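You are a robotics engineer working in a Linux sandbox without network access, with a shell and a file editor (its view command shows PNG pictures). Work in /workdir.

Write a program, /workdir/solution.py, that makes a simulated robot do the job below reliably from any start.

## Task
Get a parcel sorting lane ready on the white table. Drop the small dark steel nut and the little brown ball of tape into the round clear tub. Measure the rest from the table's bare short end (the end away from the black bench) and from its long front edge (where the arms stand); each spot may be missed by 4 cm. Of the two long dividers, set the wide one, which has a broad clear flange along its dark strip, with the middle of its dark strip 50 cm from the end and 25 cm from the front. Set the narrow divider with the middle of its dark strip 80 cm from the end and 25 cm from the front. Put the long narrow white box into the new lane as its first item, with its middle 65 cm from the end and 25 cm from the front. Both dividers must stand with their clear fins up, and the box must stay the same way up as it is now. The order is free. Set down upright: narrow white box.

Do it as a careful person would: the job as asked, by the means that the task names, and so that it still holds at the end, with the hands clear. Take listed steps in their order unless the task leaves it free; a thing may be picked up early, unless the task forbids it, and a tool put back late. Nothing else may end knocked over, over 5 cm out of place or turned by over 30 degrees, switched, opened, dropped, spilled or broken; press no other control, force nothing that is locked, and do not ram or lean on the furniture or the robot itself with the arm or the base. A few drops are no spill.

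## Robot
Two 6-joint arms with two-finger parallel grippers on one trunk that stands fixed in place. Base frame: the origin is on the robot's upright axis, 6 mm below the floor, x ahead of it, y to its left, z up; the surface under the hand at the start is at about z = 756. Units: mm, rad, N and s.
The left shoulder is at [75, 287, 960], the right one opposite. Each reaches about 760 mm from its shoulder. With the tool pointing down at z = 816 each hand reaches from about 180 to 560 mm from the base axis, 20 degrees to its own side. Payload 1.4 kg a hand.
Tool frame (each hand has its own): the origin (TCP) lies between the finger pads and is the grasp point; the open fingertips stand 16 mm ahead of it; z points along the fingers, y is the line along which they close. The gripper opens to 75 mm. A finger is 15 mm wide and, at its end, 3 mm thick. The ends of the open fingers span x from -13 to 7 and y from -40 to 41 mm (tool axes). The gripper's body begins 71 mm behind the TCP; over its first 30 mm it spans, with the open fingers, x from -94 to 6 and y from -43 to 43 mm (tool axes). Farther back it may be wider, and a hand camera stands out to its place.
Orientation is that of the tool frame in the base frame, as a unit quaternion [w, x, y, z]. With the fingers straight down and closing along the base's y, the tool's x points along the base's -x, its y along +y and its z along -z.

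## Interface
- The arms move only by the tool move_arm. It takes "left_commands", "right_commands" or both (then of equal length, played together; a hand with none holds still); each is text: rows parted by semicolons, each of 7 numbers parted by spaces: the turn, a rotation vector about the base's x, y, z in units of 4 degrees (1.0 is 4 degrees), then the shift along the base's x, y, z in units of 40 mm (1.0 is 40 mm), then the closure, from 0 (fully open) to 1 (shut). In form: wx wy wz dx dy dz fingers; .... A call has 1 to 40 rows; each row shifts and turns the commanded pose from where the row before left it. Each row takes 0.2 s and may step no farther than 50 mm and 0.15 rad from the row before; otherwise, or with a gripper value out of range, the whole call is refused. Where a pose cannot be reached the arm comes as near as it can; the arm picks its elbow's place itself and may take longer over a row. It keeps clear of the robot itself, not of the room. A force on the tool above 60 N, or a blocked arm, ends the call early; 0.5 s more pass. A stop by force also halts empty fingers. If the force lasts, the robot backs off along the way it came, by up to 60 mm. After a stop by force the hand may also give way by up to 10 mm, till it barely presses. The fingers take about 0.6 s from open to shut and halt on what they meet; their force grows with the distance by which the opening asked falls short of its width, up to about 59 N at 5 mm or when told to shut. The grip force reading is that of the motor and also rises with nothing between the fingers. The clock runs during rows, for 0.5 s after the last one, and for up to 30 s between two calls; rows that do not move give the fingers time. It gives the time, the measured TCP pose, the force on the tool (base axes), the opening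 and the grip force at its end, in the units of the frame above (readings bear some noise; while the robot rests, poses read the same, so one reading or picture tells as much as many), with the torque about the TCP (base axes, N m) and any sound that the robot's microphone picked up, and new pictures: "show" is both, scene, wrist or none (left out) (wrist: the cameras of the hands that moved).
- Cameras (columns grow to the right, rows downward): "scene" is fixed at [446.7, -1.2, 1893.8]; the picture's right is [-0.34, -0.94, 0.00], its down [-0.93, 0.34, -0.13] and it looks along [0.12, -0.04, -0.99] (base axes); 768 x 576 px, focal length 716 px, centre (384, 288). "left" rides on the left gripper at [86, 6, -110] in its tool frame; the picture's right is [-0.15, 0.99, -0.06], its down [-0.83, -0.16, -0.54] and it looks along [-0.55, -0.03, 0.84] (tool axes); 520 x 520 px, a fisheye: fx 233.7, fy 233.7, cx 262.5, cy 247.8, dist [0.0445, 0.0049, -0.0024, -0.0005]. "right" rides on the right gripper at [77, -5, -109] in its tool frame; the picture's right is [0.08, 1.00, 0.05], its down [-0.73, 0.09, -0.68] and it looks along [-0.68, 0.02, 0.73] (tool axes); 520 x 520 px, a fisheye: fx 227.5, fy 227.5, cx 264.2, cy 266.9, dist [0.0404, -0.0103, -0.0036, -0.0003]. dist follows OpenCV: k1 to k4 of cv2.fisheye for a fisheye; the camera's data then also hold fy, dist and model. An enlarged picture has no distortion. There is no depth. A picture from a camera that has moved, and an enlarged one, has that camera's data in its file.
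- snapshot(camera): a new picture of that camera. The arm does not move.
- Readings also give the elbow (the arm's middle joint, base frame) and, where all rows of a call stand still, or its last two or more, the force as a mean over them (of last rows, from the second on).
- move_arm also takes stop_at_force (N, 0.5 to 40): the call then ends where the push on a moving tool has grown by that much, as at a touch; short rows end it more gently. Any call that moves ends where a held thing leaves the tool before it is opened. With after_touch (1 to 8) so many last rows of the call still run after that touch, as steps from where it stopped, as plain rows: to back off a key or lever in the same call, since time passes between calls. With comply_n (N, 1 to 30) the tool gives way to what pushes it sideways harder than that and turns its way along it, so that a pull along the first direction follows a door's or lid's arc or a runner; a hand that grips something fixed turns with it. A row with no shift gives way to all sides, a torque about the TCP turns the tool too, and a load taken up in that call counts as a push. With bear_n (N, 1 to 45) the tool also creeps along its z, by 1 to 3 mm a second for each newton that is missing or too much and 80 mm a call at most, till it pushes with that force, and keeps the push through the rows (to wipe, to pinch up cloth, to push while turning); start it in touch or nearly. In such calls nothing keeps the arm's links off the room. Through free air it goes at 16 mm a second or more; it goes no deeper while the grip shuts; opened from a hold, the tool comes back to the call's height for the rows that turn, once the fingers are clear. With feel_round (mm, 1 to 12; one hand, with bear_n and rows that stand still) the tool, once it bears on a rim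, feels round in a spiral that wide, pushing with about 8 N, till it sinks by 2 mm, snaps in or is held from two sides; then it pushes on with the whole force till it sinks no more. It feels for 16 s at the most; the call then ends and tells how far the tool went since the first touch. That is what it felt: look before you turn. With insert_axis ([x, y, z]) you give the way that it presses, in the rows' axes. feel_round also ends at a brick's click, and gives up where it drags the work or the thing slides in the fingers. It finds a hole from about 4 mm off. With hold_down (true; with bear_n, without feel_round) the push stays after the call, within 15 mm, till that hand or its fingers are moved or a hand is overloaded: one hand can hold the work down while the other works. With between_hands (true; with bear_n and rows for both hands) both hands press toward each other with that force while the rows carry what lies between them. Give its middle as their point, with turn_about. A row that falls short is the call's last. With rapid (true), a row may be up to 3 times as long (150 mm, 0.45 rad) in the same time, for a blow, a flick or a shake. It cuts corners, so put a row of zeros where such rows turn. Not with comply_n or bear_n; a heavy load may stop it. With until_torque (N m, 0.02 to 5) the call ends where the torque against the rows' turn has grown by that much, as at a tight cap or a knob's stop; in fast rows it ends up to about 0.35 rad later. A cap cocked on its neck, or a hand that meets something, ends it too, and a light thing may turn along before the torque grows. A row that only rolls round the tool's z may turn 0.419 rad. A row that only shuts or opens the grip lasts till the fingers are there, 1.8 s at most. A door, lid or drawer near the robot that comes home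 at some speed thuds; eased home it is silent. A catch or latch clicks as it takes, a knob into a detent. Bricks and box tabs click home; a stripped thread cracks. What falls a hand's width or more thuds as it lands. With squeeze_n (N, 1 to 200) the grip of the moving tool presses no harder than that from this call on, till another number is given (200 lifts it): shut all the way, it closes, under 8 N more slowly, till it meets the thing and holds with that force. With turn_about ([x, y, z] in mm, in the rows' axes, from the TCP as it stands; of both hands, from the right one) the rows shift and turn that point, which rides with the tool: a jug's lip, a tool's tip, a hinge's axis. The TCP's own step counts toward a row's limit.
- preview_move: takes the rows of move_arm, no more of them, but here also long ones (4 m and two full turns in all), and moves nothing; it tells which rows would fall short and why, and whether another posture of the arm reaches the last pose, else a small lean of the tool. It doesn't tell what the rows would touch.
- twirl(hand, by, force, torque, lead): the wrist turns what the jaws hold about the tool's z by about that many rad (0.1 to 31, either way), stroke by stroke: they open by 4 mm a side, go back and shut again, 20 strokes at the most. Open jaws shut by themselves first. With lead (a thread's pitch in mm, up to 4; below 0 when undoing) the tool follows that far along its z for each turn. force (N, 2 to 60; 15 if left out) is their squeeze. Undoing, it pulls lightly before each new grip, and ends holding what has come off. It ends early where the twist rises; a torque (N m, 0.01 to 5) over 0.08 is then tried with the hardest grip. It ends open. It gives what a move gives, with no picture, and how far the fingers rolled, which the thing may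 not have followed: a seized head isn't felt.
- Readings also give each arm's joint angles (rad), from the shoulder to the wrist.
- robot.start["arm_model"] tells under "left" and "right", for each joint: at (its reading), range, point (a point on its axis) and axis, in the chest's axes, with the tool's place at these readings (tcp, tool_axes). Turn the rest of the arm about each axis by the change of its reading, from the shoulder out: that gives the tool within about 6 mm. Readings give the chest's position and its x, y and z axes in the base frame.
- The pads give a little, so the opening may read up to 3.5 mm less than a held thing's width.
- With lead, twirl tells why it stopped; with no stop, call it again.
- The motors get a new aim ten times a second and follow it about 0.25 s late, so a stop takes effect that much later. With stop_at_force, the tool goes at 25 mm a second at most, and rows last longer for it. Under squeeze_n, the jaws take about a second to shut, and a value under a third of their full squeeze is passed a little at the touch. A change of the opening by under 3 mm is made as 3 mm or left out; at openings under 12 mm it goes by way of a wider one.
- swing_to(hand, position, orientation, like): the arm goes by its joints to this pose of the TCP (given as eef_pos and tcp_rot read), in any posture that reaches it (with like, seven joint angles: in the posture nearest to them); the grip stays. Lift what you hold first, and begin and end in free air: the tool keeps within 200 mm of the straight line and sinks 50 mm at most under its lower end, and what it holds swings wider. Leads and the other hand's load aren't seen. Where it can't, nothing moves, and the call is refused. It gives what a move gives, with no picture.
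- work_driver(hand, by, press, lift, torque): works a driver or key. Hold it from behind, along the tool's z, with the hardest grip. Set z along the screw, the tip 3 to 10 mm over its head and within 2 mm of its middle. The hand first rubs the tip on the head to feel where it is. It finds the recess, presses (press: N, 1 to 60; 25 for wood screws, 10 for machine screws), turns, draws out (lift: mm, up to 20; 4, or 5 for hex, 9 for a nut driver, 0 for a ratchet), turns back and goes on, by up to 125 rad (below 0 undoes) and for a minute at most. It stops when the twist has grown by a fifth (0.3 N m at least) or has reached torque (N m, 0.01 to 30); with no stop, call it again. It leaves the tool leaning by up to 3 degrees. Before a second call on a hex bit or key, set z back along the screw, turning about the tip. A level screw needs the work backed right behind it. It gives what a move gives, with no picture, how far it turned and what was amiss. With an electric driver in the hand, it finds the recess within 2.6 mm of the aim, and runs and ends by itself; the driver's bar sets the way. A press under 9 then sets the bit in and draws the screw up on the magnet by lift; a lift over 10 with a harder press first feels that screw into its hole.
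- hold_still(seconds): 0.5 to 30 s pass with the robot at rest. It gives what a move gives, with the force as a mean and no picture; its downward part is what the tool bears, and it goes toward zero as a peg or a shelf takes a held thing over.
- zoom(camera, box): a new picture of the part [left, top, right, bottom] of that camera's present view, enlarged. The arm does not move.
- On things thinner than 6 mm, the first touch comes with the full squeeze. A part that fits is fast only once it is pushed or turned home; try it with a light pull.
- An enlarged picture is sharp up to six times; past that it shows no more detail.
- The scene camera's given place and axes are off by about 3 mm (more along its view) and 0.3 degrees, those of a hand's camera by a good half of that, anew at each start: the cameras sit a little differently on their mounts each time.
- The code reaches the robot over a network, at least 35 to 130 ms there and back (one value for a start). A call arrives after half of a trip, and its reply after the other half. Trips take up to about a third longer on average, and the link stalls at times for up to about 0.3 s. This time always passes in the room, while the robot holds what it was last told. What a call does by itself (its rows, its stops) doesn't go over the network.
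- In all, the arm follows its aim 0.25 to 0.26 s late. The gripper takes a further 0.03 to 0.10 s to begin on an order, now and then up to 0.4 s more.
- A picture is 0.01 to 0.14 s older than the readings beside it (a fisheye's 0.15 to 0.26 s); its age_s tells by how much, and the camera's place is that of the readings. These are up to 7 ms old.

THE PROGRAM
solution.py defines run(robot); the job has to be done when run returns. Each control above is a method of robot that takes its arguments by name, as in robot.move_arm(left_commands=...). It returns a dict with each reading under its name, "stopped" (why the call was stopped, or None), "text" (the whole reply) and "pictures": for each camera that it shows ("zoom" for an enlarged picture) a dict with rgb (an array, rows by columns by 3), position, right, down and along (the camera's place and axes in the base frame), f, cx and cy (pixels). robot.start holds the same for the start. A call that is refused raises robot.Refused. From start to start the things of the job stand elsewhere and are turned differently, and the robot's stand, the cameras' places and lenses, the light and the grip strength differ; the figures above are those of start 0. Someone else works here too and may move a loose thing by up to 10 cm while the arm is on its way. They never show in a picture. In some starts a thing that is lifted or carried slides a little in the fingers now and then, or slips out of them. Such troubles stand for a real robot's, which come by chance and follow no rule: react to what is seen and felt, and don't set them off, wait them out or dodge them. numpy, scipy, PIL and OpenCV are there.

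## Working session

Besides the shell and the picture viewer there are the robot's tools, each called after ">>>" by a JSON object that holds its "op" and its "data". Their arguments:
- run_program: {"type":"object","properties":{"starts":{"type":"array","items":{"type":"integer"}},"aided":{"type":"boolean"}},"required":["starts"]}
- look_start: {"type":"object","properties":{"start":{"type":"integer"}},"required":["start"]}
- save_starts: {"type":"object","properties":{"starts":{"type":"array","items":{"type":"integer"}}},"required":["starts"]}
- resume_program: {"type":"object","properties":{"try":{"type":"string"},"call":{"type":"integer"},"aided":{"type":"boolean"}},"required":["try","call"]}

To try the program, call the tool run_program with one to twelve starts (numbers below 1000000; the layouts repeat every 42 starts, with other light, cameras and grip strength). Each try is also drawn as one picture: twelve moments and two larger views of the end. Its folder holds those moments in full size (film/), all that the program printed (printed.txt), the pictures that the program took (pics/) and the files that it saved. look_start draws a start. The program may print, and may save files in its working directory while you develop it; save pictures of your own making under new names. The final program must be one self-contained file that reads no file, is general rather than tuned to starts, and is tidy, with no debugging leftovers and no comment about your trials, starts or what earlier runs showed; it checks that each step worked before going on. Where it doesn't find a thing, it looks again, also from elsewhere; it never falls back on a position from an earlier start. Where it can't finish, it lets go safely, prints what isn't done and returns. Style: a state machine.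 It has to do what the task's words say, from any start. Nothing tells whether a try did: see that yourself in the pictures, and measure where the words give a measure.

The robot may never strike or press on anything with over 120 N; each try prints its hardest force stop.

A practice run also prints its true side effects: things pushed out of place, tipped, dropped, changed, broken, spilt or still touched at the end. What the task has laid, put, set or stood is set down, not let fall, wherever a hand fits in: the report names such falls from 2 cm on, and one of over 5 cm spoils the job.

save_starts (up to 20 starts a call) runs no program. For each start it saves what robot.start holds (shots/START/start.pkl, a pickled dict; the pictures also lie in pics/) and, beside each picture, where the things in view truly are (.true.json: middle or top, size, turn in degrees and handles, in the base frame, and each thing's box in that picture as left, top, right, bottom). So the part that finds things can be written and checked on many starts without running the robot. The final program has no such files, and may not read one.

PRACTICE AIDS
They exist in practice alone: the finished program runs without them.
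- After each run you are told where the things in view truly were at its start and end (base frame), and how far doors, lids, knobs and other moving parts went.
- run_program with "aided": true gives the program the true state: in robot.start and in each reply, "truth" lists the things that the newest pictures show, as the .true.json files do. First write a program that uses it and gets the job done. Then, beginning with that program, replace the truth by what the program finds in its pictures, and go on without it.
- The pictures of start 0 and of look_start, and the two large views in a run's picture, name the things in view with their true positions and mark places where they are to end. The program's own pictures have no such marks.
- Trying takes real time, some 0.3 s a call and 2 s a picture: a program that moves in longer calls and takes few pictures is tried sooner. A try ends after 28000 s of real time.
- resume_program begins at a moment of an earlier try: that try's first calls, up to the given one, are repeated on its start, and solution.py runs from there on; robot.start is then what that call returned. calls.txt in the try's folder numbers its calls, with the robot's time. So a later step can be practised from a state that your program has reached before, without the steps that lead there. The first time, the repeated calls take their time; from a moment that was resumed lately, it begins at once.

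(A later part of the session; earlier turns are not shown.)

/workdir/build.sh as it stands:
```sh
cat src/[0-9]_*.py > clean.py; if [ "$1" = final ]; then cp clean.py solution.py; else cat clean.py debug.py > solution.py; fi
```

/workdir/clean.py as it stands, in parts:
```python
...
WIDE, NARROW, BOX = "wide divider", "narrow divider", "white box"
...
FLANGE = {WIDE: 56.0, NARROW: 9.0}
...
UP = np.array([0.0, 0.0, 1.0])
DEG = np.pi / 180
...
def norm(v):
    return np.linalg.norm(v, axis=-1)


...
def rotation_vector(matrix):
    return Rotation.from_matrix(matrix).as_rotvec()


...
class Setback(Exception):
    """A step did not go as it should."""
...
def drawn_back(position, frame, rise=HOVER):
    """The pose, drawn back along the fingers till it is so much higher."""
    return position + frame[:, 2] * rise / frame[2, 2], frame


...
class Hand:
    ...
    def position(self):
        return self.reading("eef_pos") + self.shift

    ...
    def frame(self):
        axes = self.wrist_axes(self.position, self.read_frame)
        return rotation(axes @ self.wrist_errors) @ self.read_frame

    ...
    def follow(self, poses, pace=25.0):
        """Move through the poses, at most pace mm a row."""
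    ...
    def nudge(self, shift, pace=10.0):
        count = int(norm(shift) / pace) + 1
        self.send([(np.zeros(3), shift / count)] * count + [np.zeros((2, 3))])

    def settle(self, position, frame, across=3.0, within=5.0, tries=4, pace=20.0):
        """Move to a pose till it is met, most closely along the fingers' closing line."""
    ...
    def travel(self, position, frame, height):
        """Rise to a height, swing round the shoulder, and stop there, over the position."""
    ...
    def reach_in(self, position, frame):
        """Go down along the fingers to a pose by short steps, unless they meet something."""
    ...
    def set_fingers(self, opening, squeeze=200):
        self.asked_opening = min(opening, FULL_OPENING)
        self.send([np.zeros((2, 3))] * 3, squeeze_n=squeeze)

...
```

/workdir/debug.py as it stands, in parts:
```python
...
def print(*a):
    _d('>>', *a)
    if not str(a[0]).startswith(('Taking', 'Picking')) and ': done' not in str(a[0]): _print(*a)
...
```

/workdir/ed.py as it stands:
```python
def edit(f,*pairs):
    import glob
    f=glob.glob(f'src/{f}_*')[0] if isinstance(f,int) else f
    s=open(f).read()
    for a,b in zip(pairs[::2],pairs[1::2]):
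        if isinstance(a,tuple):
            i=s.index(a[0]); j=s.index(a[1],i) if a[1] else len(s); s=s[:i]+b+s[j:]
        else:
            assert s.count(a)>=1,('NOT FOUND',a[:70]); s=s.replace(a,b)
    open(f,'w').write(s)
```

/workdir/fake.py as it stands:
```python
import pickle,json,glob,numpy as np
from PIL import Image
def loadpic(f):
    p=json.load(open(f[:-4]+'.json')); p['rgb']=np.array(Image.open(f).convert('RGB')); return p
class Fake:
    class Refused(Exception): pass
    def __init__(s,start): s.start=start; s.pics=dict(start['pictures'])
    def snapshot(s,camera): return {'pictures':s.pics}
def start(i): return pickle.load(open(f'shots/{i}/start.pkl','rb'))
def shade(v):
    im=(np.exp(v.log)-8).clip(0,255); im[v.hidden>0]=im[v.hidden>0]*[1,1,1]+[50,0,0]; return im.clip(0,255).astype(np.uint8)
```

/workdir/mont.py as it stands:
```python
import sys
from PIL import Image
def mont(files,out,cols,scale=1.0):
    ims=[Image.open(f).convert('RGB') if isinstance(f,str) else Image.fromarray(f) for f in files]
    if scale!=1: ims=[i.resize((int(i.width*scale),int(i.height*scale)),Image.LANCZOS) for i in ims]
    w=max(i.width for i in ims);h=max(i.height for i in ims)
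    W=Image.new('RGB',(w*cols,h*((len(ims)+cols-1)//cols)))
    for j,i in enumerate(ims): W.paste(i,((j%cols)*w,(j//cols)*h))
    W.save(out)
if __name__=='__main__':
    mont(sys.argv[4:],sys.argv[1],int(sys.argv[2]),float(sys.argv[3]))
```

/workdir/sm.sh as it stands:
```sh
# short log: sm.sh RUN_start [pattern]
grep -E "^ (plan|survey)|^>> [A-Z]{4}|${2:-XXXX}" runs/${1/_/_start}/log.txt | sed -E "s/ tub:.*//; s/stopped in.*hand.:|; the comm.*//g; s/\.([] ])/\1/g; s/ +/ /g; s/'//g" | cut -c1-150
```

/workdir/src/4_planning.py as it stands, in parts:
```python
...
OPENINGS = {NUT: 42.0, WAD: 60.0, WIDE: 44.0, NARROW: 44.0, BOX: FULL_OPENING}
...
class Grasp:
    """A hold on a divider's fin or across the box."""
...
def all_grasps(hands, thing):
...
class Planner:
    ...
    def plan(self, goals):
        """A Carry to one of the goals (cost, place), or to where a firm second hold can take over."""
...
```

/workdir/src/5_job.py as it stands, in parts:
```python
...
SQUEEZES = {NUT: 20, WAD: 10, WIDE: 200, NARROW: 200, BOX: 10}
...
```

```bash
cd /workdir && python - <<'EOF'
from ed import edit
edit(3,('    def settle(','    def travel('),'''    def settle(self, position, frame, across=3.0, within=5.0, tries=4, pace=20.0):
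        """Move to a pose till it is met, most closely along the fingers' closing line."""
        for _ in range(tries):
            self.follow([(position, frame)], pace)
            miss = position - self.position
            met = (abs(miss @ frame[:, 1]) < across and norm(miss) < within
                   and norm(rotation_vector(frame @ self.frame.T)) < 2.5 * DEG)
            if met or self.push > SURE_TOUCH:
                break

''',('    def reach_in(','    def set_fingers('),'''    def reach_in(self, position, frame):
        """Go down along the fingers to a pose, by steps that are short while off that line."""
        unloaded, step = self.push, 6.0
        for _ in range(16):
            rise = self.position[2] - position[2] - step
            self.follow([drawn_back(position, frame, rise if rise > 4 else 0)], 8)
            if self.push > max(unloaded + 8, 7):
                break
            if self.position[2] < position[2] + 6:
                return
            step = np.interp(abs((position - self.position) @ frame[:, 1]), [1.5, 3], [12, 3])
        raise Setback("the fingers came down on something")

    def touch_down(self, height):
        """Go down by small steps till the tool, or what it holds, rests: at about that height.

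        Friction alone can hold the arm for a step or two, so an early stall has to last longer.
        """
        pressed = 0.0
        while True:
            before = self.position[2]
            low, bearing = before < height + 2, self.push > SURE_TOUCH
            if (low and bearing) or pressed >= (9 if low or bearing else 18):
                break
            if before < height - 25:
                raise Setback("there is nothing to rest on")
            self.nudge(-5 * UP)
            sunk = before - self.position[2]
            pressed = 5 - sunk + (pressed if sunk < 2 else 0)
        self.nudge((pressed + 1) * UP)

    def unload(self):
        """Ease off till the tool hardly presses down; else the arm would spring once it is free."""
        for _ in range(8):
            if self.push < LIGHT_TOUCH:
                break
            self.nudge(min(self.push, 15) * UP)

''','''HOVER = 55.0                # of the tool over a grasp
''','''HOVER = 55.0                # of the tool over a grasp
LIGHT_TOUCH = 4.5           # the joints' friction alone can read as much
SURE_TOUCH = 11.0
''')
edit(5,'''        hand = self.hand
        hand.set_fingers(OPENINGS[self.name], SQUEEZES[self.name])
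''','''        hand = self.hand
        hand.unload()
        hand.set_fingers(OPENINGS[self.name], SQUEEZES[self.name])
''','''        self.hand.follow([(position - 4 * UP, frame)], 6)
''','''        for lift in (self.plan.lifts[-1] / 2 - 2, -4):
            if self.hand.push < LIGHT_TOUCH:    # a thing that has slid in the fingers lands early
                self.hand.follow([(position + lift * UP, frame)], 6)
''')
edit(4,('def all_grasps(','@dataclass\nclass Carry'),'''def all_grasps(hands, thing):
    if thing.name == BOX:
        backs, far_backs, rolls = (-20, 0, 20, 40), (20, 40, 65), (0, -8, 8, -15, 15, -22, 22)
    else:
        backs, far_backs, rolls = (-80, -40, 0, 40, 80, 120), (120, 160), (0,)
    stances = [*product(backs, (0, 15, 28)), *product(far_backs, (38, 46))]
    return [Grasp(hand, turn, back, lean * DEG, roll * DEG)
            for hand, turn, (back, lean), roll in product(hands, (0, np.pi), stances, rolls)]


''')
EOF
sh build.sh; grep -n "plan white box left" -A44 runs/015_start29/log.txt | cut -c1-130 | sed -E 's/ +/ /g' | awk 'NR<22 || NR>30'; for r in 014_17 015_39; do grep -B8 "not where it was" runs/${r/_/_start}/log.txt | cut -c1-130 | sed -E 's/ +/ /g'; grep -A12 "not where it was" runs/${r/_/_start}/log.txt | grep -E "survey|again"; done
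```

```text
114: plan white box left turn 0 back 40 lean 46 roll 0 n 44 to [688.6 232.4] lift 22.0 22.0
115->> Taking the white box with the left hand.
116- follow l 8 [625.9 208.2 939.1] err [-3.2 -6.4 2.1] [-0.2 -0.1 -0.4] w 75.2 F [-8.7 3.6 -1.8] 
117- follow l 1 [625.9 208.2 875.1] err [ 1.8 -0.4 6.2] [-0.2 -0.4 0.3] w 75.2 F [ 2.8 -0.5 1.6] 
118- follow l 1 [625.9 208.2 875.1] err [-0.4 -0.2 -1.6] [ 0.1 0.1 -0.1] w 75.2 F [-7.2 2.3 1.5] 
119- close white box (([ 4.4, -0.1, -3.2]), (0.1), (57.3)) ['91/98', '92/98', '91/98'] [v18]
120- follow l 1 [638.2 213.7 858.9] err [-1.9 1.8 -1.7] [0.6 0.5 0.2] w 75.2 F [-6.4 1.1 0.1] 
121- close white box (([1.3, 0.5, 0.7]), (0.1), (57.5)) ['90/98', '92/98', '90/98'] [v19]
122- follow l 1 [652.7 220.4 844.3] err [ 0.9 -0.3 1.3] [ 0.1 -0.3 0.3] w 75.2 F [-3. 0.5 -0.1] 
123- follow l 1 [663.6 225.6 832.6] err [ 1.1 -1.6 0.3] [ 0. -0.3 -0. ] w 75.2 F [-8.5 1.6 -0.2] 
124- follow l 1 [677.6 232.2 817.7] err [0.1 0.9 0.8] [ 0.1 -0.3 -0. ] w 75.2 F [-7.8 2. 0.3] 
125- follow l 1 [677.6 232.2 817.7] err [0.2 0.7 0. ] [ 0.3 -0.2 -0.3] w 75.2 F [-11.8 2.7 0.2] 
126- fingers 0 -> 56.8 8.8 [677.8 231.9 817.2]
127- follow l 1 [657.3 222.3 839.2] err [ -3.1 5.6 -23.7] [-0. 2.2 0.3] w 56.8 F [ 7.4 -0.9 -3.4] 
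128- follow l 1 [657.3 222.3 839.2] err [-14.7 -0.5 -20.6] [ 0.5 4.1 -0.5] w 56.8 F [-2.4 1.6 -4.7] 
129- follow l 1 [657.3 222.3 839.2] err [-4.9 -2.1 -5.9] [ 0.1 1.8 -0.4] w 56.8 F [ 4.9 -0.7 -4.7] 
130- follow l 1 [657.3 222.3 839.2] err [-0.3 -0.7 -2.1] [-0.1 0.4 -0.1] w 56.8 F [11.9 -2.7 -5.2] 
131- follow l 5 [594.2 256.2 839.2] err [-2. 0.1 5.3] [-2.8 0.5 1.2] w 56.8 F [ 6.4 -1.1 -5. ] 
132- follow l 5 [519.3 284.3 839.2] err [ 7.5 1.4 11.3] [-3.4 -0.3 1.1] w 56.8 F [ 5.4 -0.2 -5.5] 
133- follow l 5 [453.9 307.3 839.2] err [ 5.1 1.7 13.9] [-1.3 -1.4 -0.7] w 56.8 F [-2.5 -2.2 -2.8] 
134- follow l 5 [384.3 304.2 839.2] err [7.2 2.8 6.1] [-0.5 -1.1 -1.2] w 56.8 F [ 1. 1.9 -2.9] 
144- nudge -5.0 [420.2 -88.9 816. ] F [-1. -0.2 1.6]
145- nudge 13.199999999999932 [420.6 -88.7 816.4] F [-1.2 2. -3.9]
146- fingers 75.0 -> 75.2 0.0 [422.7 -90.2 818.1]
147- follow l 1 [393.1 -80.5 845.6] err [ 9.1 -9.2 12.6] [-1.6 -1.8 0.2] w 75.2 F [ 2.9 -3.8 -0.4] 
148- follow l 1 [347.3 -65.6 888.1] err [-1.2 -1. 2.6] [-0. -0.3 -0.2] w 75.2 F [ 2.4 -3.3 -0.8] 
149- follow l 1 [351.8 -66.3 959.1] err [-2.8 3.6 -6. ] [0.7 0.5 0. ] w 75.2 F [ 1. -0.4 -2.2] 
150- follow l 8 [ 68.2 534.9 959.1] err [ 1.9 1. 10.1] [1.5 0.4 0.5] w 75.2 F [ 0.2 -4.8 -2. ] 
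151- survey 279.2 wide [505. 259.]180 narro[881. 404.]-0 white[684. 230.]-12 tub[316. 483.]6 tub:['ball of tape', 'steel nut']
152- plan white box right turn 0 back 0 lean 0 roll 0 n 4 to [650. 250.] lift 22.0 22.0
153->> Taking the white box with the right hand.
154- follow r 8 [ 443.7 -102.4 939.1] err [-3.7 0.1 4.5] [ 0.9 -0.7 0.5] w 75.2 F [-5. -2.9 -1.3] 
155- follow r 1 [450.8 -98.8 875.1] err [-0.3 0. 2. ] [-0.3 0.6 -0.2] w 75.2 F [-9.6 -5.7 -2.1] 
156- close white box (([-0.7, -0.7, 5.2]), (0.0), (57.0)) ['78/84', '77/84', '71/84'] [v20]
157- follow r 1 [450.8 -98.8 867.4] err [ 0.5 0.5 -8.2] [-0.3 0.7 -0.5] w 75.2 F [ 4.7 2.6 -0.1] 
158- follow r 1 [450.8 -98.8 867.4] err [ 0.2 -0.1 -2.6] [-0.3 -0.2 -0.3] w 75.2 F [6.8 3.9 0.3] 
 follow l 1 [ 417.3 -110.6 959.5] err [-1.4 2. 12. ] [-0.8 -0.6 -0. ] w 75.1 F [-3.5 6.6 -1.8] 
 follow l 8 [ 68.2 534.9 959.5] err [-2.1 -0.2 -7.4] [-0.1 1. -0. ] w 75.1 F [ 0.6 2. -0.5] 
 again white box [ 4.5 -10.7 0. ] ['74/84'] [v22]
 survey 284.9 wide [501. 241.]0 narro[876. 391.]-0 white[639. 255.]179 tub[300. 282.]2 tub:['ball of tape', 'steel nut']
 plan narrow divider left turn 0 back 40 lean 28 roll 0 n 11 to [800. 250.] lift 22.0 22.0
>> Taking the narrow divider with the left hand.
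 follow l 8 [556.9 76.4 939.5] err [ 0.5 -1.9 8.8] [-0.6 -0.5 -0.8] w 45.2 F [ 4.1 -1.5 2.1] 
 again white box [-12.2 0.6 0. ] ['71/81'] [v23]
>> GRASP: the white box is not where it was
  again white box [-12.3   0.6   0. ] ['74/84'] [v24]
 survey 296.3 wide [501. 241.]0 narro[876. 391.]-0 white[640. 243.]179 tub[300. 282.]2 tub:['ball of tape', 'steel nut']
 follow r 1 [ 511.3 -451. 869.2] err [-1.5 1.1 -7.6] [ 0.4 0.9 -0. ] w 47.1 F [-1.9 -0.5 -1.5] 
 follow r 1 [ 491.3 -437.6 958.2] err [ 0.9 0.1 -5.3] [0.4 1. 0. ] w 47.1 F [-0.5 0.1 -2.6] 
 follow r 8 [ 68.2 -534.9 958.2] err [ 2.2 -1.2 4.7] [-1.5 -0.2 -0.1] w 47.1 F [ 1.2 -3.5 1.2] 
 survey 136.6 wide [725. 296.]3 narro[868. 398.]2 white[1027. 375.]46 tub[238. 320.]-3 tub:['ball of tape', 'steel nut']
 plan wide divider right turn 0 back 0 lean 15 roll 0 n 16 to [500. 250.] lift 22.0 22.0
>> Taking the wide divider with the right hand.
 follow r 8 [441.5 -16. 938.2] err [-2.1 3.8 5.8] [ 0.6 -0.1 0.3] w 44.0 F [-5.9 -4.9 -1.8] 
 again white box [8.3 9.6 0. ] ['59/62'] [v13]
>> GRASP: the white box is not where it was
 survey 147.6 wide [725. 296.]3 narro[868. 398.]2 white[1027.  375.]46 tub[238. 320.]-3 tub:['ball of tape', 'steel nut']
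```

```bash
cd /workdir && python - <<'EOF'
from ed import edit
edit(5,'leeway = [35 if name in FLANGE else 12, 12, 12] ','leeway = [35 if name in FLANGE else 18, 15, 15] ')
EOF
sh build.sh; awk 'length>100{print FILENAME":"FNR": "$0}' src/*.py
```

```text
src/1_head.py:104:         return 10 < from_front < self.depth - 100 and (0 < from_end < WORK_LENGTH or not self.end_found)
src/2_vision.py:379:         tub, fit = fit_outline(view, Thing(TUB, centre, 0.0, 2 * radius, 2 * radius, height), (2, 2))
src/3_robot.py:180:             poses.append(self.eased(self.shoulder + swing @ (start[0] - self.shoulder + part * shift),
src/3_robot.py:276:         fit = best_fit(best_guesses(view, tone, model, [(*turn, 0, 0, 0) for turn in turns], 3.0, 5))
src/4_planning.py:112:         from_end, from_front, yaw = (values.ravel() for values in np.meshgrid(*self.axes, indexing="ij"))
src/4_planning.py:175:             if sum(other.hand is grasp.hand and other.turn == grasp.turn for _, other in chosen) < count:
src/4_planning.py:181:         weights = np.where(passable, 1 + 6 * tightness(self.room, 45) + 4 * (self.plate_room < 10), np.inf)
src/4_planning.py:192:         weights += 6 * tightness(room, 35) + 3 * tightness(slack, 30) + (grasp.roll / FIRM_ROLL) ** 2
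src/4_planning.py:215:         """A Carry to one of the goals (cost, place), or to where a firm second hold can take over."""
src/4_planning.py:227:                    or self.carries(self.grasps, passable, self.relay_costs(passable, end_costs, ends))
src/5_job.py:142:         """Let each hand's camera see what the scene camera saw; that also gives the table's height."""
src/5_job.py:149:                 edges = [self.table.edges()] + [thing.edges_from(view.origin) for thing in landmarks]
```

>>> {"op": "run_program", "data": {"starts": [34,30,53,61,65,70,73,74,82,84,85,91]}}

```text
start 34: the program ran to its end; ended at 333 s after 215 calls; force stops 0; side effects: scrap tub was pushed out of place; picture: runs/016_start34/film.png
truly, at the start (base frame, mm): steel nut middle [598.0, -176.0, 754.0], turned 178.0 degrees; clear tub middle [493.0, -356.0, 786.0], turned -121.0 degrees; tape wad middle [355.0, -185.0, 760.0], turned 70.0 degrees; wide lane divider middle [389.0, 52.0, 774.0], turned -76.0 degrees; third lane top [480.0, -168.0, 750.0], turned -87.0 degrees; narrow white box middle [411.0, 400.0, 794.0], turned -142.0 degrees; second lane edge top [402.0, -32.0, 750.0], turned -87.0 degrees; lane divider middle [436.0, 228.0, 774.0], turned -87.0 degrees; second lane top [505.0, 114.0, 750.0], turned -87.0 degrees
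truly, at the end (base frame, mm): steel nut middle [529.0, -379.0, 757.0], turned -7.0 degrees; clear tub middle [566.0, -389.0, 786.0], turned -122.0 degrees; tape wad middle [598.0, -376.0, 760.0], turned 56.0 degrees; wide lane divider middle [416.0, -172.0, 774.0], turned -87.0 degrees; third lane top [480.0, -168.0, 750.0], turned -87.0 degrees; narrow white box middle [417.0, 7.0, 794.0], turned -87.0 degrees; lane divider middle [407.0, 151.0, 774.0], turned -86.0 degrees; second lane top [505.0, 114.0, 750.0], turned -87.0 degrees
wide [507. 240.]0 narro[808. 249.]0 white[659. 250.]-180 tub[256. 380.]-3 tub:['ball of tape', 'steel nut'] [1, 1, 1, 2, 1] cpu 28

start 30: the program ran to its end; ended at 383 s after 237 calls; force stops 0; side effects: none; picture: runs/016_start30/film.png
truly, at the start (base frame, mm): steel nut middle [659.0, -153.0, 750.0], turned 156.0 degrees; clear tub middle [602.0, -449.0, 784.0], turned 123.0 degrees; tape wad middle [536.0, -65.0, 756.0], turned 54.0 degrees; wide lane divider middle [618.0, 64.0, 771.0], turned -87.0 degrees; third lane top [523.0, -246.0, 747.0], turned -88.0 degrees; narrow white box middle [533.0, 349.0, 787.0], turned 30.0 degrees; second lane edge top [448.0, -108.0, 747.0], turned -88.0 degrees; lane divider middle [614.0, 156.0, 771.0], turned -88.0 degrees; second lane top [553.0, 36.0, 747.0], turned -88.0 degrees
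truly, at the end (base frame, mm): steel nut middle [594.0, -444.0, 754.0], turned -9.0 degrees; clear tub middle [603.0, -449.0, 784.0], turned 123.0 degrees; tape wad middle [573.0, -458.0, 760.0], turned -118.0 degrees; wide lane divider middle [465.0, -252.0, 771.0], turned -88.0 degrees; third lane top [523.0, -246.0, 747.0], turned -88.0 degrees; narrow white box middle [464.0, -71.0, 787.0], turned 92.0 degrees; second lane edge top [448.0, -108.0, 747.0], turned -88.0 degrees; lane divider middle [462.0, 78.0, 771.0], turned -88.0 degrees; second lane top [553.0, 36.0, 747.0], turned -88.0 degrees
PINCH: the right arm was stopped: stopped in row 4 (right hand): the held thing left the tool; the commanded pose is now the measured one
wide [499. 248.]-0 narro[805. 254.]-0 white[651. 251.]180 tub[271. 376.]-2 tub:['ball of tape', 'steel nut'] [2, 1, 1, 2, 1] cpu 29

start 53: the program ran to its end; ended at 322 s after 202 calls; force stops 0; side effects: none; picture: runs/016_start53/film.png
truly, at the start (base frame, mm): steel nut middle [485.0, -202.0, 745.0], turned 23.0 degrees; clear tub middle [605.0, -457.0, 781.0], turned -122.0 degrees; tape wad middle [393.0, -163.0, 751.0], turned -147.0 degrees; wide lane divider middle [385.0, 69.0, 765.0], turned -86.0 degrees; third lane top [550.0, -229.0, 742.0], turned -87.0 degrees; narrow white box middle [410.0, 295.0, 782.0], turned 61.0 degrees; second lane edge top [473.0, -92.0, 742.0], turned -87.0 degrees; lane divider middle [380.0, 161.0, 765.0], turned -87.0 degrees; second lane top [576.0, 53.0, 742.0], turned -87.0 degrees
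truly, at the end (base frame, mm): steel nut middle [620.0, -454.0, 749.0], turned -81.0 degrees; clear tub middle [605.0, -457.0, 781.0], turned -122.0 degrees; tape wad middle [636.0, -487.0, 755.0], turned -142.0 degrees; wide lane divider middle [497.0, -234.0, 765.0], turned -87.0 degrees; third lane top [550.0, -229.0, 742.0], turned -87.0 degrees; narrow white box middle [495.0, -52.0, 782.0], turned 93.0 degrees; second lane edge top [473.0, -92.0, 742.0], turned -87.0 degrees; lane divider middle [490.0, 87.0, 765.0], turned -87.0 degrees; second lane top [576.0, 53.0, 742.0], turned -87.0 degrees
wide [501. 249.]-0 narro[797. 259.]-0 white[653. 258.]-180 tub[245. 346.]-3 tub:['ball of tape', 'steel nut'] [1, 1, 1, 2, 1] cpu 30

start 61: the program ran to its end; ended at 405 s after 267 calls; force stops 0; side effects: none; picture: runs/016_start61/film.png
truly, at the start (base frame, mm): steel nut middle [593.0, -262.0, 756.0], turned -75.0 degrees; clear tub middle [712.0, -288.0, 787.0], turned -84.0 degrees; tape wad middle [532.0, -155.0, 762.0], turned -158.0 degrees; wide lane divider middle [582.0, 167.0, 776.0], turned -83.0 degrees; third lane top [522.0, -148.0, 752.0], turned -84.0 degrees; narrow white box middle [578.0, 428.0, 792.0], turned 5.0 degrees; second lane edge top [437.0, -16.0, 752.0], turned -84.0 degrees; lane divider middle [572.0, 258.0, 776.0], turned -84.0 degrees; second lane top [531.0, 135.0, 752.0], turned -84.0 degrees
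truly, at the end (base frame, mm): steel nut middle [687.0, -287.0, 759.0], turned -101.0 degrees; clear tub middle [712.0, -288.0, 787.0], turned -84.0 degrees; tape wad middle [702.0, -275.0, 762.0], turned -114.0 degrees; wide lane divider middle [470.0, -148.0, 776.0], turned -83.0 degrees; third lane top [522.0, -148.0, 752.0], turned -84.0 degrees; narrow white box middle [449.0, 17.0, 792.0], turned 97.0 degrees; lane divider middle [433.0, 166.0, 776.0], turned -83.0 degrees; second lane top [531.0, 135.0, 752.0], turned -84.0 degrees
GRASP: the fingers came down on something
wide [513. 252.]0 narro[805. 250.]0 white[651. 253.]-180 tub[320. 480.]-7 tub:['ball of tape', 'steel nut'] [1, 1, 2, 2, 1] cpu 32

start 65: the program ran to its end; ended at 507 s after 324 calls; force stops 0; side effects: none; picture: runs/016_start65/film.png
truly, at the start (base frame, mm): steel nut middle [646.0, -81.0, 748.0], turned 155.0 degrees; clear tub middle [613.0, -270.0, 780.0], turned -49.0 degrees; tape wad middle [329.0, -32.0, 754.0], turned 175.0 degrees; wide lane divider middle [418.0, 125.0, 768.0], turned -98.0 degrees; third lane top [573.0, -178.0, 744.0], turned -86.0 degrees; narrow white box middle [443.0, 404.0, 788.0], turned 132.0 degrees; second lane edge top [494.0, -43.0, 744.0], turned -86.0 degrees; lane divider middle [463.0, 272.0, 768.0], turned -86.0 degrees; second lane top [594.0, 104.0, 744.0], turned -86.0 degrees
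truly, at the end (base frame, mm): steel nut middle [595.0, -270.0, 751.0], turned 119.0 degrees; clear tub middle [613.0, -270.0, 780.0], turned -49.0 degrees; tape wad middle [642.0, -286.0, 757.0], turned -133.0 degrees; wide lane divider middle [515.0, -137.0, 768.0], turned 93.0 degrees; third lane top [573.0, -178.0, 744.0], turned -86.0 degrees; narrow white box middle [518.0, -23.0, 788.0], turned 93.0 degrees; lane divider middle [508.0, 131.0, 768.0], turned -86.0 degrees; second lane top [594.0, 104.0, 744.0], turned -86.0 degrees
PINCH: the hand's camera does not see the steel nut
CARRY: the left arm was stopped: stopped in row 10 (left hand): the held thing left the tool; the commanded pose is now the measured one
wide [500. 250.]179 narro[801. 263.]0 tub[390. 340.]-4 white[643. 265.]-1 tub:['ball of tape', 'steel nut'] [2, 1, 3, 3, 1] cpu 37

start 70: the program ran to its end; ended at 381 s after 238 calls; force stops 0; side effects: none; picture: runs/016_start70/film.png
truly, at the start (base frame, mm): steel nut middle [468.0, -181.0, 747.0], turned 150.0 degrees; clear tub middle [492.0, -422.0, 781.0], turned 61.0 degrees; tape wad middle [506.0, -176.0, 754.0], turned -168.0 degrees; wide lane divider middle [509.0, 32.0, 767.0], turned -104.0 degrees; third lane top [480.0, -237.0, 744.0], turned -96.0 degrees; narrow white box middle [662.0, 293.0, 784.0], turned 164.0 degrees; second lane edge top [425.0, -90.0, 744.0], turned -96.0 degrees; lane divider middle [586.0, 152.0, 767.0], turned -96.0 degrees; second lane top [549.0, 37.0, 744.0], turned -96.0 degrees
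truly, at the end (base frame, mm): steel nut middle [491.0, -421.0, 751.0], turned 166.0 degrees; clear tub middle [492.0, -422.0, 781.0], turned 61.0 degrees; tape wad middle [513.0, -427.0, 758.0], turned 147.0 degrees; wide lane divider middle [424.0, -235.0, 767.0], turned -96.0 degrees; third lane top [480.0, -237.0, 744.0], turned -96.0 degrees; narrow white box middle [450.0, -53.0, 784.0], turned 84.0 degrees; second lane edge top [425.0, -90.0, 744.0], turned -96.0 degrees; lane divider middle [460.0, 87.0, 767.0], turned -96.0 degrees; second lane top [549.0, 37.0, 744.0], turned -96.0 degrees
PINCH: the fingers, 0.0 mm apart, do not hold the steel nut
wide [501. 248.]0 narro[803. 251.]0 white[656. 256.]-0 tub[294. 337.]6 tub:['ball of tape', 'steel nut'] [2, 1, 1, 2, 1] cpu 29

start 73: the program ran to its end; ended at 344 s after 219 calls; force stops 0; side effects: none; picture: runs/016_start73/film.png
truly, at the start (base frame, mm): steel nut middle [561.0, -308.0, 743.0], turned 130.0 degrees; clear tub middle [579.0, -421.0, 778.0], turned -7.0 degrees; tape wad middle [455.0, -260.0, 750.0], turned 51.0 degrees; wide lane divider middle [545.0, -85.0, 764.0], turned -85.0 degrees; third lane top [514.0, -295.0, 740.0], turned -95.0 degrees; narrow white box middle [605.0, 262.0, 780.0], turned -170.0 degrees; second lane edge top [458.0, -149.0, 740.0], turned -95.0 degrees; lane divider middle [602.0, 96.0, 764.0], turned -96.0 degrees; second lane top [581.0, -20.0, 740.0], turned -95.0 degrees
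truly, at the end (base frame, mm): steel nut middle [578.0, -421.0, 747.0], turned 70.0 degrees; clear tub middle [579.0, -421.0, 778.0], turned -7.0 degrees; tape wad middle [607.0, -454.0, 753.0], turned 65.0 degrees; wide lane divider middle [463.0, -276.0, 764.0], turned -96.0 degrees; third lane top [514.0, -295.0, 740.0], turned -95.0 degrees; narrow white box middle [480.0, -134.0, 780.0], turned -95.0 degrees; second lane edge top [458.0, -149.0, 740.0], turned -95.0 degrees; lane divider middle [484.0, 24.0, 764.0], turned -95.0 degrees; second lane top [581.0, -20.0, 740.0], turned -95.0 degrees
wide [518. 250.]-0 narro[794. 243.]0 white[635. 255.]180 tub[358. 380.]5 tub:['ball of tape', 'steel nut'] [1, 1, 1, 2, 1] cpu 29

start 74: the program ran to its end; ended at 396 s after 238 calls; force stops 0; side effects: none; picture: runs/016_start74/film.png
truly, at the start (base frame, mm): clear tub middle [474.0, -266.0, 777.0], turned -89.0 degrees; tape wad middle [305.0, -219.0, 751.0], turned 26.0 degrees; wide lane divider middle [373.0, 84.0, 765.0], turned -84.0 degrees; third lane top [545.0, -208.0, 741.0], turned -85.0 degrees; narrow white box middle [546.0, 291.0, 785.0], turned 84.0 degrees; second lane edge top [462.0, -75.0, 741.0], turned -85.0 degrees; lane divider middle [364.0, 175.0, 765.0], turned -85.0 degrees; second lane top [559.0, 75.0, 741.0], turned -85.0 degrees
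truly, at the end (base frame, mm): clear tub middle [474.0, -272.0, 777.0], turned -88.0 degrees; tape wad middle [486.0, -282.0, 754.0], turned 61.0 degrees; wide lane divider middle [485.0, -143.0, 765.0], turned 95.0 degrees; third lane top [545.0, -208.0, 741.0], turned -85.0 degrees; narrow white box middle [484.0, -37.0, 785.0], turned 95.0 degrees; second lane edge top [462.0, -75.0, 741.0], turned -85.0 degrees; lane divider middle [465.0, 115.0, 765.0], turned -85.0 degrees; second lane top [559.0, 75.0, 741.0], turned -85.0 degrees
Looking for the steel nut
wide [517. 249.]180 narro[805. 252.]-0 white[649. 257.]180 tub[416. 227.]-5 tub:['ball of tape', 'steel nut'] [1, 1, 2, 2, 1] cpu 31

start 82: the program ran to its end; ended at 445 s after 271 calls; force stops 0; side effects: none; picture: runs/016_start82/film.png
truly, at the start (base frame, mm): steel nut middle [352.0, -211.0, 757.0], turned -5.0 degrees; clear tub middle [598.0, -275.0, 790.0], turned 158.0 degrees; tape wad middle [393.0, -15.0, 763.0], turned -32.0 degrees; wide lane divider middle [441.0, 106.0, 777.0], turned -97.0 degrees; third lane top [505.0, -203.0, 754.0], turned -93.0 degrees; narrow white box middle [566.0, 383.0, 795.0], turned -85.0 degrees; second lane edge top [443.0, -59.0, 754.0], turned -93.0 degrees; lane divider middle [451.0, 244.0, 777.0], turned -93.0 degrees; second lane top [561.0, 75.0, 754.0], turned -93.0 degrees
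truly, at the end (base frame, mm): steel nut middle [632.0, -286.0, 761.0], turned 51.0 degrees; clear tub middle [598.0, -275.0, 790.0], turned 158.0 degrees; tape wad middle [619.0, -258.0, 763.0], turned -81.0 degrees; wide lane divider middle [460.0, -128.0, 777.0], turned 87.0 degrees; third lane top [505.0, -203.0, 754.0], turned -93.0 degrees; narrow white box middle [469.0, -22.0, 795.0], turned -94.0 degrees; lane divider middle [472.0, 127.0, 777.0], turned -93.0 degrees; second lane top [561.0, 75.0, 754.0], turned -93.0 degrees
wide [520. 253.]180 narro[803. 251.]-0 white[653. 256.]-1 tub[410. 398.]3 tub:['ball of tape', 'steel nut'] [1, 1, 3, 2, 1] cpu 34

start 84: the program ran to its end; ended at 294 s after 173 calls; force stops 0; side effects: none; picture: runs/016_start84/film.png
truly, at the start (base frame, mm): clear tub middle [661.0, -491.0, 794.0], turned 81.0 degrees; tape wad middle [618.0, -153.0, 766.0], turned 116.0 degrees; wide lane divider middle [617.0, 56.0, 780.0], turned -92.0 degrees; third lane top [548.0, -247.0, 756.0], turned -93.0 degrees; narrow white box middle [670.0, 325.0, 801.0], turned -90.0 degrees; second lane edge top [485.0, -104.0, 756.0], turned -93.0 degrees; lane divider middle [621.0, 148.0, 780.0], turned -93.0 degrees; second lane top [602.0, 31.0, 756.0], turned -93.0 degrees
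truly, at the end (base frame, mm): clear tub middle [661.0, -491.0, 794.0], turned 81.0 degrees; tape wad middle [685.0, -513.0, 772.0], turned 28.0 degrees; wide lane divider middle [493.0, -258.0, 780.0], turned -92.0 degrees; third lane top [548.0, -247.0, 756.0], turned -93.0 degrees; narrow white box middle [507.0, -79.0, 801.0], turned -93.0 degrees; second lane edge top [485.0, -104.0, 756.0], turned -93.0 degrees; lane divider middle [509.0, 70.0, 780.0], turned -93.0 degrees; second lane top [602.0, 31.0, 756.0], turned -93.0 degrees
wide [495. 250.]1 narro[801. 250.]-0 white[648. 255.]-0 tub[242. 431.]3 tub:['ball of tape', 'steel nut'] [1, 1, 1, 1, 1] cpu 26

start 85: the program ran to its end; ended at 344 s after 205 calls; force stops 0; side effects: none; picture: runs/016_start85/film.png
truly, at the start (base frame, mm): steel nut middle [278.0, -186.0, 747.0], turned 173.0 degrees; clear tub middle [428.0, -449.0, 779.0], turned -34.0 degrees; tape wad middle [353.0, -264.0, 752.0], turned 120.0 degrees; wide lane divider middle [376.0, 47.0, 767.0], turned -90.0 degrees; third lane top [512.0, -261.0, 743.0], turned -91.0 degrees; narrow white box middle [512.0, 318.0, 788.0], turned -2.0 degrees; second lane edge top [443.0, -120.0, 743.0], turned -91.0 degrees; lane divider middle [377.0, 139.0, 767.0], turned -91.0 degrees; second lane top [555.0, 19.0, 743.0], turned -91.0 degrees
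truly, at the end (base frame, mm): steel nut middle [461.0, -459.0, 750.0], turned 58.0 degrees; clear tub middle [428.0, -449.0, 779.0], turned -34.0 degrees; tape wad middle [437.0, -450.0, 753.0], turned 151.0 degrees; wide lane divider middle [463.0, -273.0, 767.0], turned -91.0 degrees; third lane top [512.0, -261.0, 743.0], turned -91.0 degrees; narrow white box middle [460.0, -88.0, 788.0], turned 88.0 degrees; lane divider middle [464.0, 66.0, 767.0], turned -91.0 degrees; second lane top [555.0, 19.0, 743.0], turned -91.0 degrees
wide [488. 255.]-0 narro[801. 254.]-0 white[644. 248.]179 tub[290. 224.]1 tub:['ball of tape', 'steel nut'] [1, 1, 1, 2, 1] cpu 31

start 91: the program ran to its end; ended at 380 s after 243 calls; force stops 0; side effects: none; picture: runs/016_start91/film.png
truly, at the start (base frame, mm): steel nut middle [656.0, -136.0, 746.0], turned -28.0 degrees; clear tub middle [691.0, -356.0, 783.0], turned 171.0 degrees; tape wad middle [516.0, -140.0, 754.0], turned 147.0 degrees; wide lane divider middle [543.0, 66.0, 767.0], turned -71.0 degrees; third lane top [561.0, -167.0, 743.0], turned -86.0 degrees; narrow white box middle [662.0, 391.0, 786.0], turned 16.0 degrees; second lane edge top [481.0, -32.0, 743.0], turned -86.0 degrees; lane divider middle [587.0, 234.0, 767.0], turned -86.0 degrees; second lane top [580.0, 115.0, 743.0], turned -86.0 degrees
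truly, at the end (base frame, mm): steel nut middle [704.0, -360.0, 751.0], turned -132.0 degrees; clear tub middle [691.0, -356.0, 783.0], turned 171.0 degrees; tape wad middle [725.0, -353.0, 756.0], turned 132.0 degrees; wide lane divider middle [506.0, -165.0, 767.0], turned -85.0 degrees; third lane top [561.0, -167.0, 743.0], turned -86.0 degrees; narrow white box middle [501.0, -2.0, 786.0], turned 95.0 degrees; second lane edge top [481.0, -32.0, 743.0], turned -86.0 degrees; lane divider middle [485.0, 157.0, 767.0], turned -86.0 degrees; second lane top [580.0, 115.0, 743.0], turned -86.0 degrees
GRASP: the fingers came down on something
wide [508. 250.]0 narro[804. 253.]-0 tub[277. 417.]-4 white[642. 254.]-180 tub:['ball of tape', 'steel nut'] [1, 1, 1, 3, 1] cpu 33
```

```bash
cd /workdir && bash sm.sh 016_34 "close tub|again tub" | head -9; awk '/fingers 0 ->/{n++} n>=1 && n<=2 {print} /survey/ && n==2{exit}' runs/016_start34/log.txt | grep -vE "nudge" | cut -c1-140 | sed -E 's/ +/ /g; s/\] \[[^]]*\] w/] w/' | awk '/fingers 0/{p=1} /survey/{p=0} p'
```

```text
 survey 50.0 wide [734 222]10 narro[883 283]-0 white[1055 265]125 tub[293 310]-3 ball [468 181]-3 steel[466 424]-3
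 close tub (([ 0.8, -7.2, -14.5]), (0.0), (149.7)) [43/48, 43/48, 43/48] [v9]
 again tub None [6/60] [v10]
 survey 95.9 wide [734 222]10 narro[883 283]-0 white[1054 265]125 ball [468 181]-3 tub[257 380]-3
 close tub (([ 2.6, -6.9, -7.7]), (0.0), (150.2)) [43/52, 43/52, 43/52] [v14]
 survey 140.6 wide [734 222]10 narro[883 282]-0 white[1054 265]125 tub[256 380]-3
 plan wide divider right turn 0 back 0 lean 15 roll 0 n 18 to [500 250] lift 20.83682471280281 22.0
 survey 187.2 wide [507 240]0 narro[883 283]-0 white[1054 265]125 tub[256 380]-3
 plan narrow divider left turn 0 back 0 lean 15 roll 0 n 9 to [875 390] lift 22.0 22.0
 fingers 0 -> 11.3 25.5 [ 593.3 -177.4 763.9]
 follow r 1 [ 572.8 -182.1 818.9] err [ -3.1 -1.6 -16.4] w 11.3 F [ 7.1 0.8 -1.3] 
 follow r 1 [ 566. -179.8 887.4] err [-2.2 -0.2 -3.1] w 11.3 F [-8.2 -3.2 -3. ] 
 follow r 8 [ 487. -354.6 887.4] err [2.5 0.5 3.9] w 11.3 F [ 6. -0.6 0.3] 
 close tub (([ 0.8, -7.2, -14.5]), (0.0), (149.7)) ['43/48', '43/48', '43/48'] [v9]
 follow r 1 [ 487. -354.6 867.4] err [-1.6 0.7 0.9] w 11.3 F [ 5.4 0.1 -0.1] 
 follow r 1 [ 487. -354.6 849.3] err [2. 0.4 7.5] w 11.3 F [1.4 0.2 0.5] 
 fingers 27.3 -> 27.3 0.1 [ 487. -354.1 853.8]
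 follow r 1 [ 487. -354.6 867.4] err [-0.4 -0.5 -0.9] w 27.3 F [-5.1 1.2 -1.2] 
 follow r 1 [ 487.3 -362.3 956.4] err [ 0.7 -0.2 4.1] w 27.3 F [ 0.4 -0.8 0.5] 
 follow r 8 [ 68.2 -534.9 956.4] err [-1.6 -2.2 -4.9] w 27.3 F [ 0.1 -2.9 0.8] 
 again tub None ['6/60'] [v10]
 fingers 0 -> 20.5 12.3 [ 352.3 -186.6 762.3]
 follow r 1 [ 352.2 -186.8 817.3] err [-5.8 -2.8 -8.1] w 20.2 F [ 0.3 -0.6 -0.8] 
 follow r 1 [ 335.9 -189.4 887.4] err [ 1.2 0. -0.5] w 20.2 F [ 0.8 -0.5 -1.7] 
 follow r 8 [ 556.7 -386.8 887.4] err [ 3.1 1.6 10.1] w 20.2 F [-10.3 1.5 -2.3] 
 close tub (([ 2.6, -6.9, -7.7]), (0.0), (150.2)) ['43/52', '43/52', '43/52'] [v14]
 follow r 1 [ 556.7 -386.8 867.4] err [0.2 1.9 3.3] w 20.2 F [ 0.9 -0.1 1.6] 
 follow r 1 [ 556.7 -386.8 848.7] err [-0.8 0.9 -1.8] w 20.2 F [-4.8 1.6 -0.2] 
 fingers 36.2 -> 36.2 0.2 [ 556.3 -386. 846.9]
 follow r 1 [ 556.7 -386.8 867.4] err [-0.3 0.3 -2.2] w 36.2 F [-7.5 1.4 -1. ] 
 follow r 1 [ 535.5 -388.9 956.4] err [ -0.2 -0.3 -12.9] w 36.2 F [ 1.7 -0.1 -2. ] 
 follow r 8 [ 68.2 -534.9 956.4] err [-1.1 -4.5 9.3] w 36.2 F [ 0.1 -2.9 1. ] 
```

```bash
cd /workdir && python vw.py 016_34:9,10,14; sed -n '28,58p' runs/016_start34/calls.txt | cut -c1-90; ls runs/016_start34/film runs/016_start34/pics | head -60 | tr '\n' ' '
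```

```text
28 64.5 s move_arm
29 65.4 s move_arm
30 66.6 s move_arm
31 66.6 s snapshot
32 67.8 s move_arm
33 69.0 s move_arm
34 70.1 s move_arm
35 71.4 s move_arm
36 73.4 s move_arm
37 74.3 s move_arm
38 75.3 s move_arm
39 76.5 s move_arm
40 76.5 s snapshot
41 79.7 s move_arm
42 81.2 s move_arm
43 83.0 s move_arm
44 85.4 s move_arm
45 85.4 s snapshot
46 87.1 s move_arm
47 88.3 s move_arm
48 89.6 s move_arm
49 90.6 s move_arm
50 91.9 s move_arm
51 95.9 s move_arm
52 95.9 s snapshot
53 101.5 s move_arm
54 101.5 s snapshot
55 104.0 s move_arm
56 105.0 s move_arm
57 105.0 s snapshot
58 106.2 s move_arm
runs/016_start34/film: 00_0s.png 01_22s.png 02_56s.png 03_80s.png 04_96s.png 05_127s.png 06_155s.png 07_193s.png 08_228s.png 09_259s.png 10_324s.png 11_333s.png  runs/016_start34/pics: 000_left.json 000_left.png 000_right.json 000_right.png 000_scene.json 000_scene.png 001_scene.json 001_scene.png 005_scene.json 005_scene.png 008_left.json 008_left.png 010_left.json 010_left.png 013_left.json 013_left.png 017_right.json 017_right.png 019_right.json 019_right.png 022_right.json 022_right.png 024_scene.json 024_scene.png 027_scene.json 027_scene.png 029_right.json 029_right.png 039_right.json 039_right.png 049_right.json 049_right.png 056_right.json 056_right.png 065_scene.json 065_scene.png 068_scene.json 068_scene.png 071_right.json 071_right.png 079_right.json 079_right.png 088_right.json 088_right.png 095_right.json 
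```

View /workdir/view/a.png

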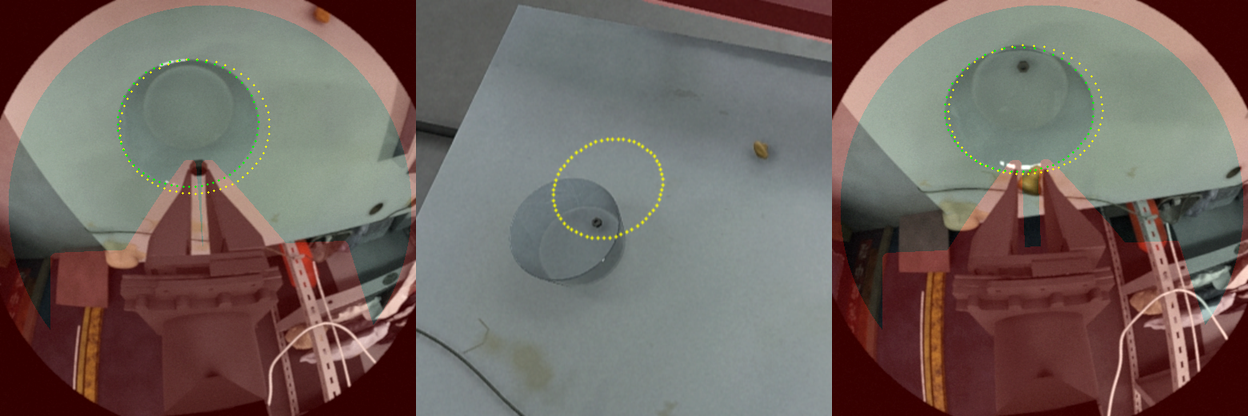

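```bash
cd /workdir && for r in 015_37 015_39; do bash sm.sh $r "close tub|again tub" | head -7 | sed -E 's/wide.*white\[[^]]*\][-0-9]*//'; done; grep -h -A2 "close tub" runs/012_start{2,3}/log.txt | grep follow | cut -c1-50; cat > solution.py <<'EOF'
def run(robot):
    def say(tag):
        r = robot.snapshot(camera="right")
        print(tag, r.get("time_s"), [(t["name"][:9], t.get("centre") or t.get("middle")) for t in r["truth"] if "tub" in t["name"] or "nut" in t["name"]])
    say("start")
    robot.move_arm(right_commands="; ".join(["0 0 0 0 0 0 0.636"] * 3), squeeze_n=200)
    say("opened")
    for _ in range(4):
        robot.hold_still(seconds=1.5)
        say("still")
EOF
```

```text
 survey 49.0  tub[195 342]-7 ball [581 171]-7 steel[326 319]-7
 close tub None [8/44, 8/44, 8/44] [v8]
 close tub (([ 7.4, -5.8, -0.9]), (-0.0), (157.7)) [42/55, 42/55, 41/55] [v9]
 survey 99.5  tub[188 411]-7 ball [581 171]-7
 close tub (([ 7.1, -6.7, -2.5]), (-0.0), (157.2)) [45/60, 49/60, 50/60] [v12]
 survey 139.3  tub[188 411]-7
 plan wide divider right turn 0 back 40 lean 28 roll 0 n 21 to [500 250] lift 22.0 22.0
 survey 47.3  tub[-482 401]-3 ball [-255 279]-3 steel[-338 382]-3
 close tub None [7/60, 8/55, 6/60] [v8]
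 close tub (([-2.4, 7.8, 1.3]), (0.0), (156.5)) [50/50, 50/50, 50/50] [v9]
 survey 101.9  tub[238 320]-3 ball [464 279]-3
 close tub (([-3.2, 7.5, -1.1]), (0.0), (155.8)) [43/50, 42/50, 43/50] [v12]
 survey 136.6  tub[238 320]-3
 plan wide divider right turn 0 back 0 lean 15 roll 0 n 16 to [500 250] lift 22.0 22.0
   follow r 1 [ 456.6 -384.8  871.7] err [ 2.3 -0.
   follow r 1 [ 456.6 -384.8  853.5] err [ 0.4 -0.
   follow r 1 [ 456.6 -384.3  871.7] err [2.8 0.2 
   follow r 1 [ 456.6 -384.3  853.5] err [ 0.6 -0.
   follow r 1 [ 629.5 -417.1  873.2] err [0.1 1.4 
   follow r 1 [ 629.5 -417.1  852.9] err [ -3.3   
   follow r 1 [ 629.6 -417.2  873.2] err [-0.4  0.
   follow r 1 [ 629.6 -417.2  852.9] err [ 3.7 -2.
```

>>> {"op": "resume_program", "data": {"try": "016_start34", "call": 47, "aided": true}}

```text
start 34: the program ran to its end; ended at 98 s after 11 calls; force stops 0; side effects: scrap tub was pushed out of place; picture: runs/017_start34/film.png
truly, at the start (base frame, mm): steel nut middle [598.0, -176.0, 754.0], turned 178.0 degrees; clear tub middle [493.0, -356.0, 786.0], turned -121.0 degrees; tape wad middle [355.0, -185.0, 760.0], turned 70.0 degrees; wide lane divider middle [389.0, 52.0, 774.0], turned -76.0 degrees; third lane top [480.0, -168.0, 750.0], turned -87.0 degrees; narrow white box middle [411.0, 400.0, 794.0], turned -142.0 degrees; second lane edge top [402.0, -32.0, 750.0], turned -87.0 degrees; lane divider middle [436.0, 228.0, 774.0], turned -87.0 degrees; second lane top [505.0, 114.0, 750.0], turned -87.0 degrees
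truly, at the end (base frame, mm): steel nut middle [589.0, -393.0, 757.0], turned 62.0 degrees; clear tub middle [566.0, -388.0, 786.0], turned -123.0 degrees; tape wad middle [355.0, -185.0, 760.0], turned 70.0 degrees; wide lane divider middle [389.0, 52.0, 774.0], turned -76.0 degrees; third lane top [480.0, -168.0, 750.0], turned -87.0 degrees; narrow white box middle [411.0, 400.0, 794.0], turned -142.0 degrees; second lane edge top [402.0, -32.0, 750.0], turned -87.0 degrees; lane divider middle [436.0, 228.0, 774.0], turned -87.0 degrees; second lane top [505.0, 114.0, 750.0], turned -87.0 degrees; thin cable middle [785.0, -444.0, 716.0]
start None [('steel nut', [493.0, -356.0, 852.0]), ('clear tub', [493.0, -356.0, 786.0])]
opened None [('steel nut', [589.0, -393.0, 757.0]), ('clear tub', [566.0, -388.0, 786.0])]
still None [('steel nut', [589.0, -393.0, 757.0]), ('clear tub', [566.0, -388.0, 786.0])]
still None [('steel nut', [589.0, -393.0, 757.0]), ('clear tub', [566.0, -388.0, 786.0])]
still None [('steel nut', [589.0, -393.0, 757.0]), ('clear tub', [566.0, -388.0, 786.0])]
still None [('steel nut', [589.0, -393.0, 757.0]), ('clear tub', [566.0, -388.0, 786.0])]
```

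```bash
cd /workdir && cat > solution.py <<'EOF'
def run(robot):
    def say(tag):
        r = robot.snapshot(camera="right")
        print(tag, [(t["name"][:9], t.get("centre") or t.get("middle")) for t in r["truth"] if "tub" in t["name"] or "nut" in t["name"]])
    robot.move_arm(right_commands="; ".join(["0 0 0 0 0 -0.35 1"] * 5))
    say("lowered")
    robot.move_arm(right_commands="; ".join(["0 0 0 0 0 0 0.636"] * 3), squeeze_n=200)
    say("opened")
    robot.move_arm(right_commands="; ".join(["0 0 0 0 0 0.4 0.636"] * 7))
    say("raised")
EOF
```

```text
(no output)
```

>>> {"op": "resume_program", "data": {"try": "016_start34", "call": 47, "aided": true}}

```text
start 34: the program ran to its end; ended at 93 s after 6 calls; force stops 0; side effects: none; picture: runs/018_start34/film.png
truly, at the start (base frame, mm): steel nut middle [598.0, -176.0, 754.0], turned 178.0 degrees; clear tub middle [493.0, -356.0, 786.0], turned -121.0 degrees; tape wad middle [355.0, -185.0, 760.0], turned 70.0 degrees; wide lane divider middle [389.0, 52.0, 774.0], turned -76.0 degrees; third lane top [480.0, -168.0, 750.0], turned -87.0 degrees; narrow white box middle [411.0, 400.0, 794.0], turned -142.0 degrees; second lane edge top [402.0, -32.0, 750.0], turned -87.0 degrees; lane divider middle [436.0, 228.0, 774.0], turned -87.0 degrees; second lane top [505.0, 114.0, 750.0], turned -87.0 degrees
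truly, at the end (base frame, mm): steel nut middle [491.0, -355.0, 757.0], turned 38.0 degrees; clear tub middle [493.0, -356.0, 786.0], turned -121.0 degrees; tape wad middle [355.0, -185.0, 760.0], turned 70.0 degrees; wide lane divider middle [389.0, 52.0, 774.0], turned -76.0 degrees; third lane top [480.0, -168.0, 750.0], turned -87.0 degrees; narrow white box middle [411.0, 400.0, 794.0], turned -142.0 degrees; second lane edge top [402.0, -32.0, 750.0], turned -87.0 degrees; lane divider middle [436.0, 228.0, 774.0], turned -87.0 degrees; second lane top [505.0, 114.0, 750.0], turned -87.0 degrees; thin cable middle [785.0, -444.0, 716.0]
lowered [('steel nut', [495.0, -356.0, 786.0]), ('clear tub', [493.0, -356.0, 786.0])]
opened [('steel nut', [491.0, -355.0, 757.0]), ('clear tub', [493.0, -356.0, 786.0])]
raised [('steel nut', [491.0, -355.0, 757.0]), ('clear tub', [493.0, -356.0, 786.0])]
```

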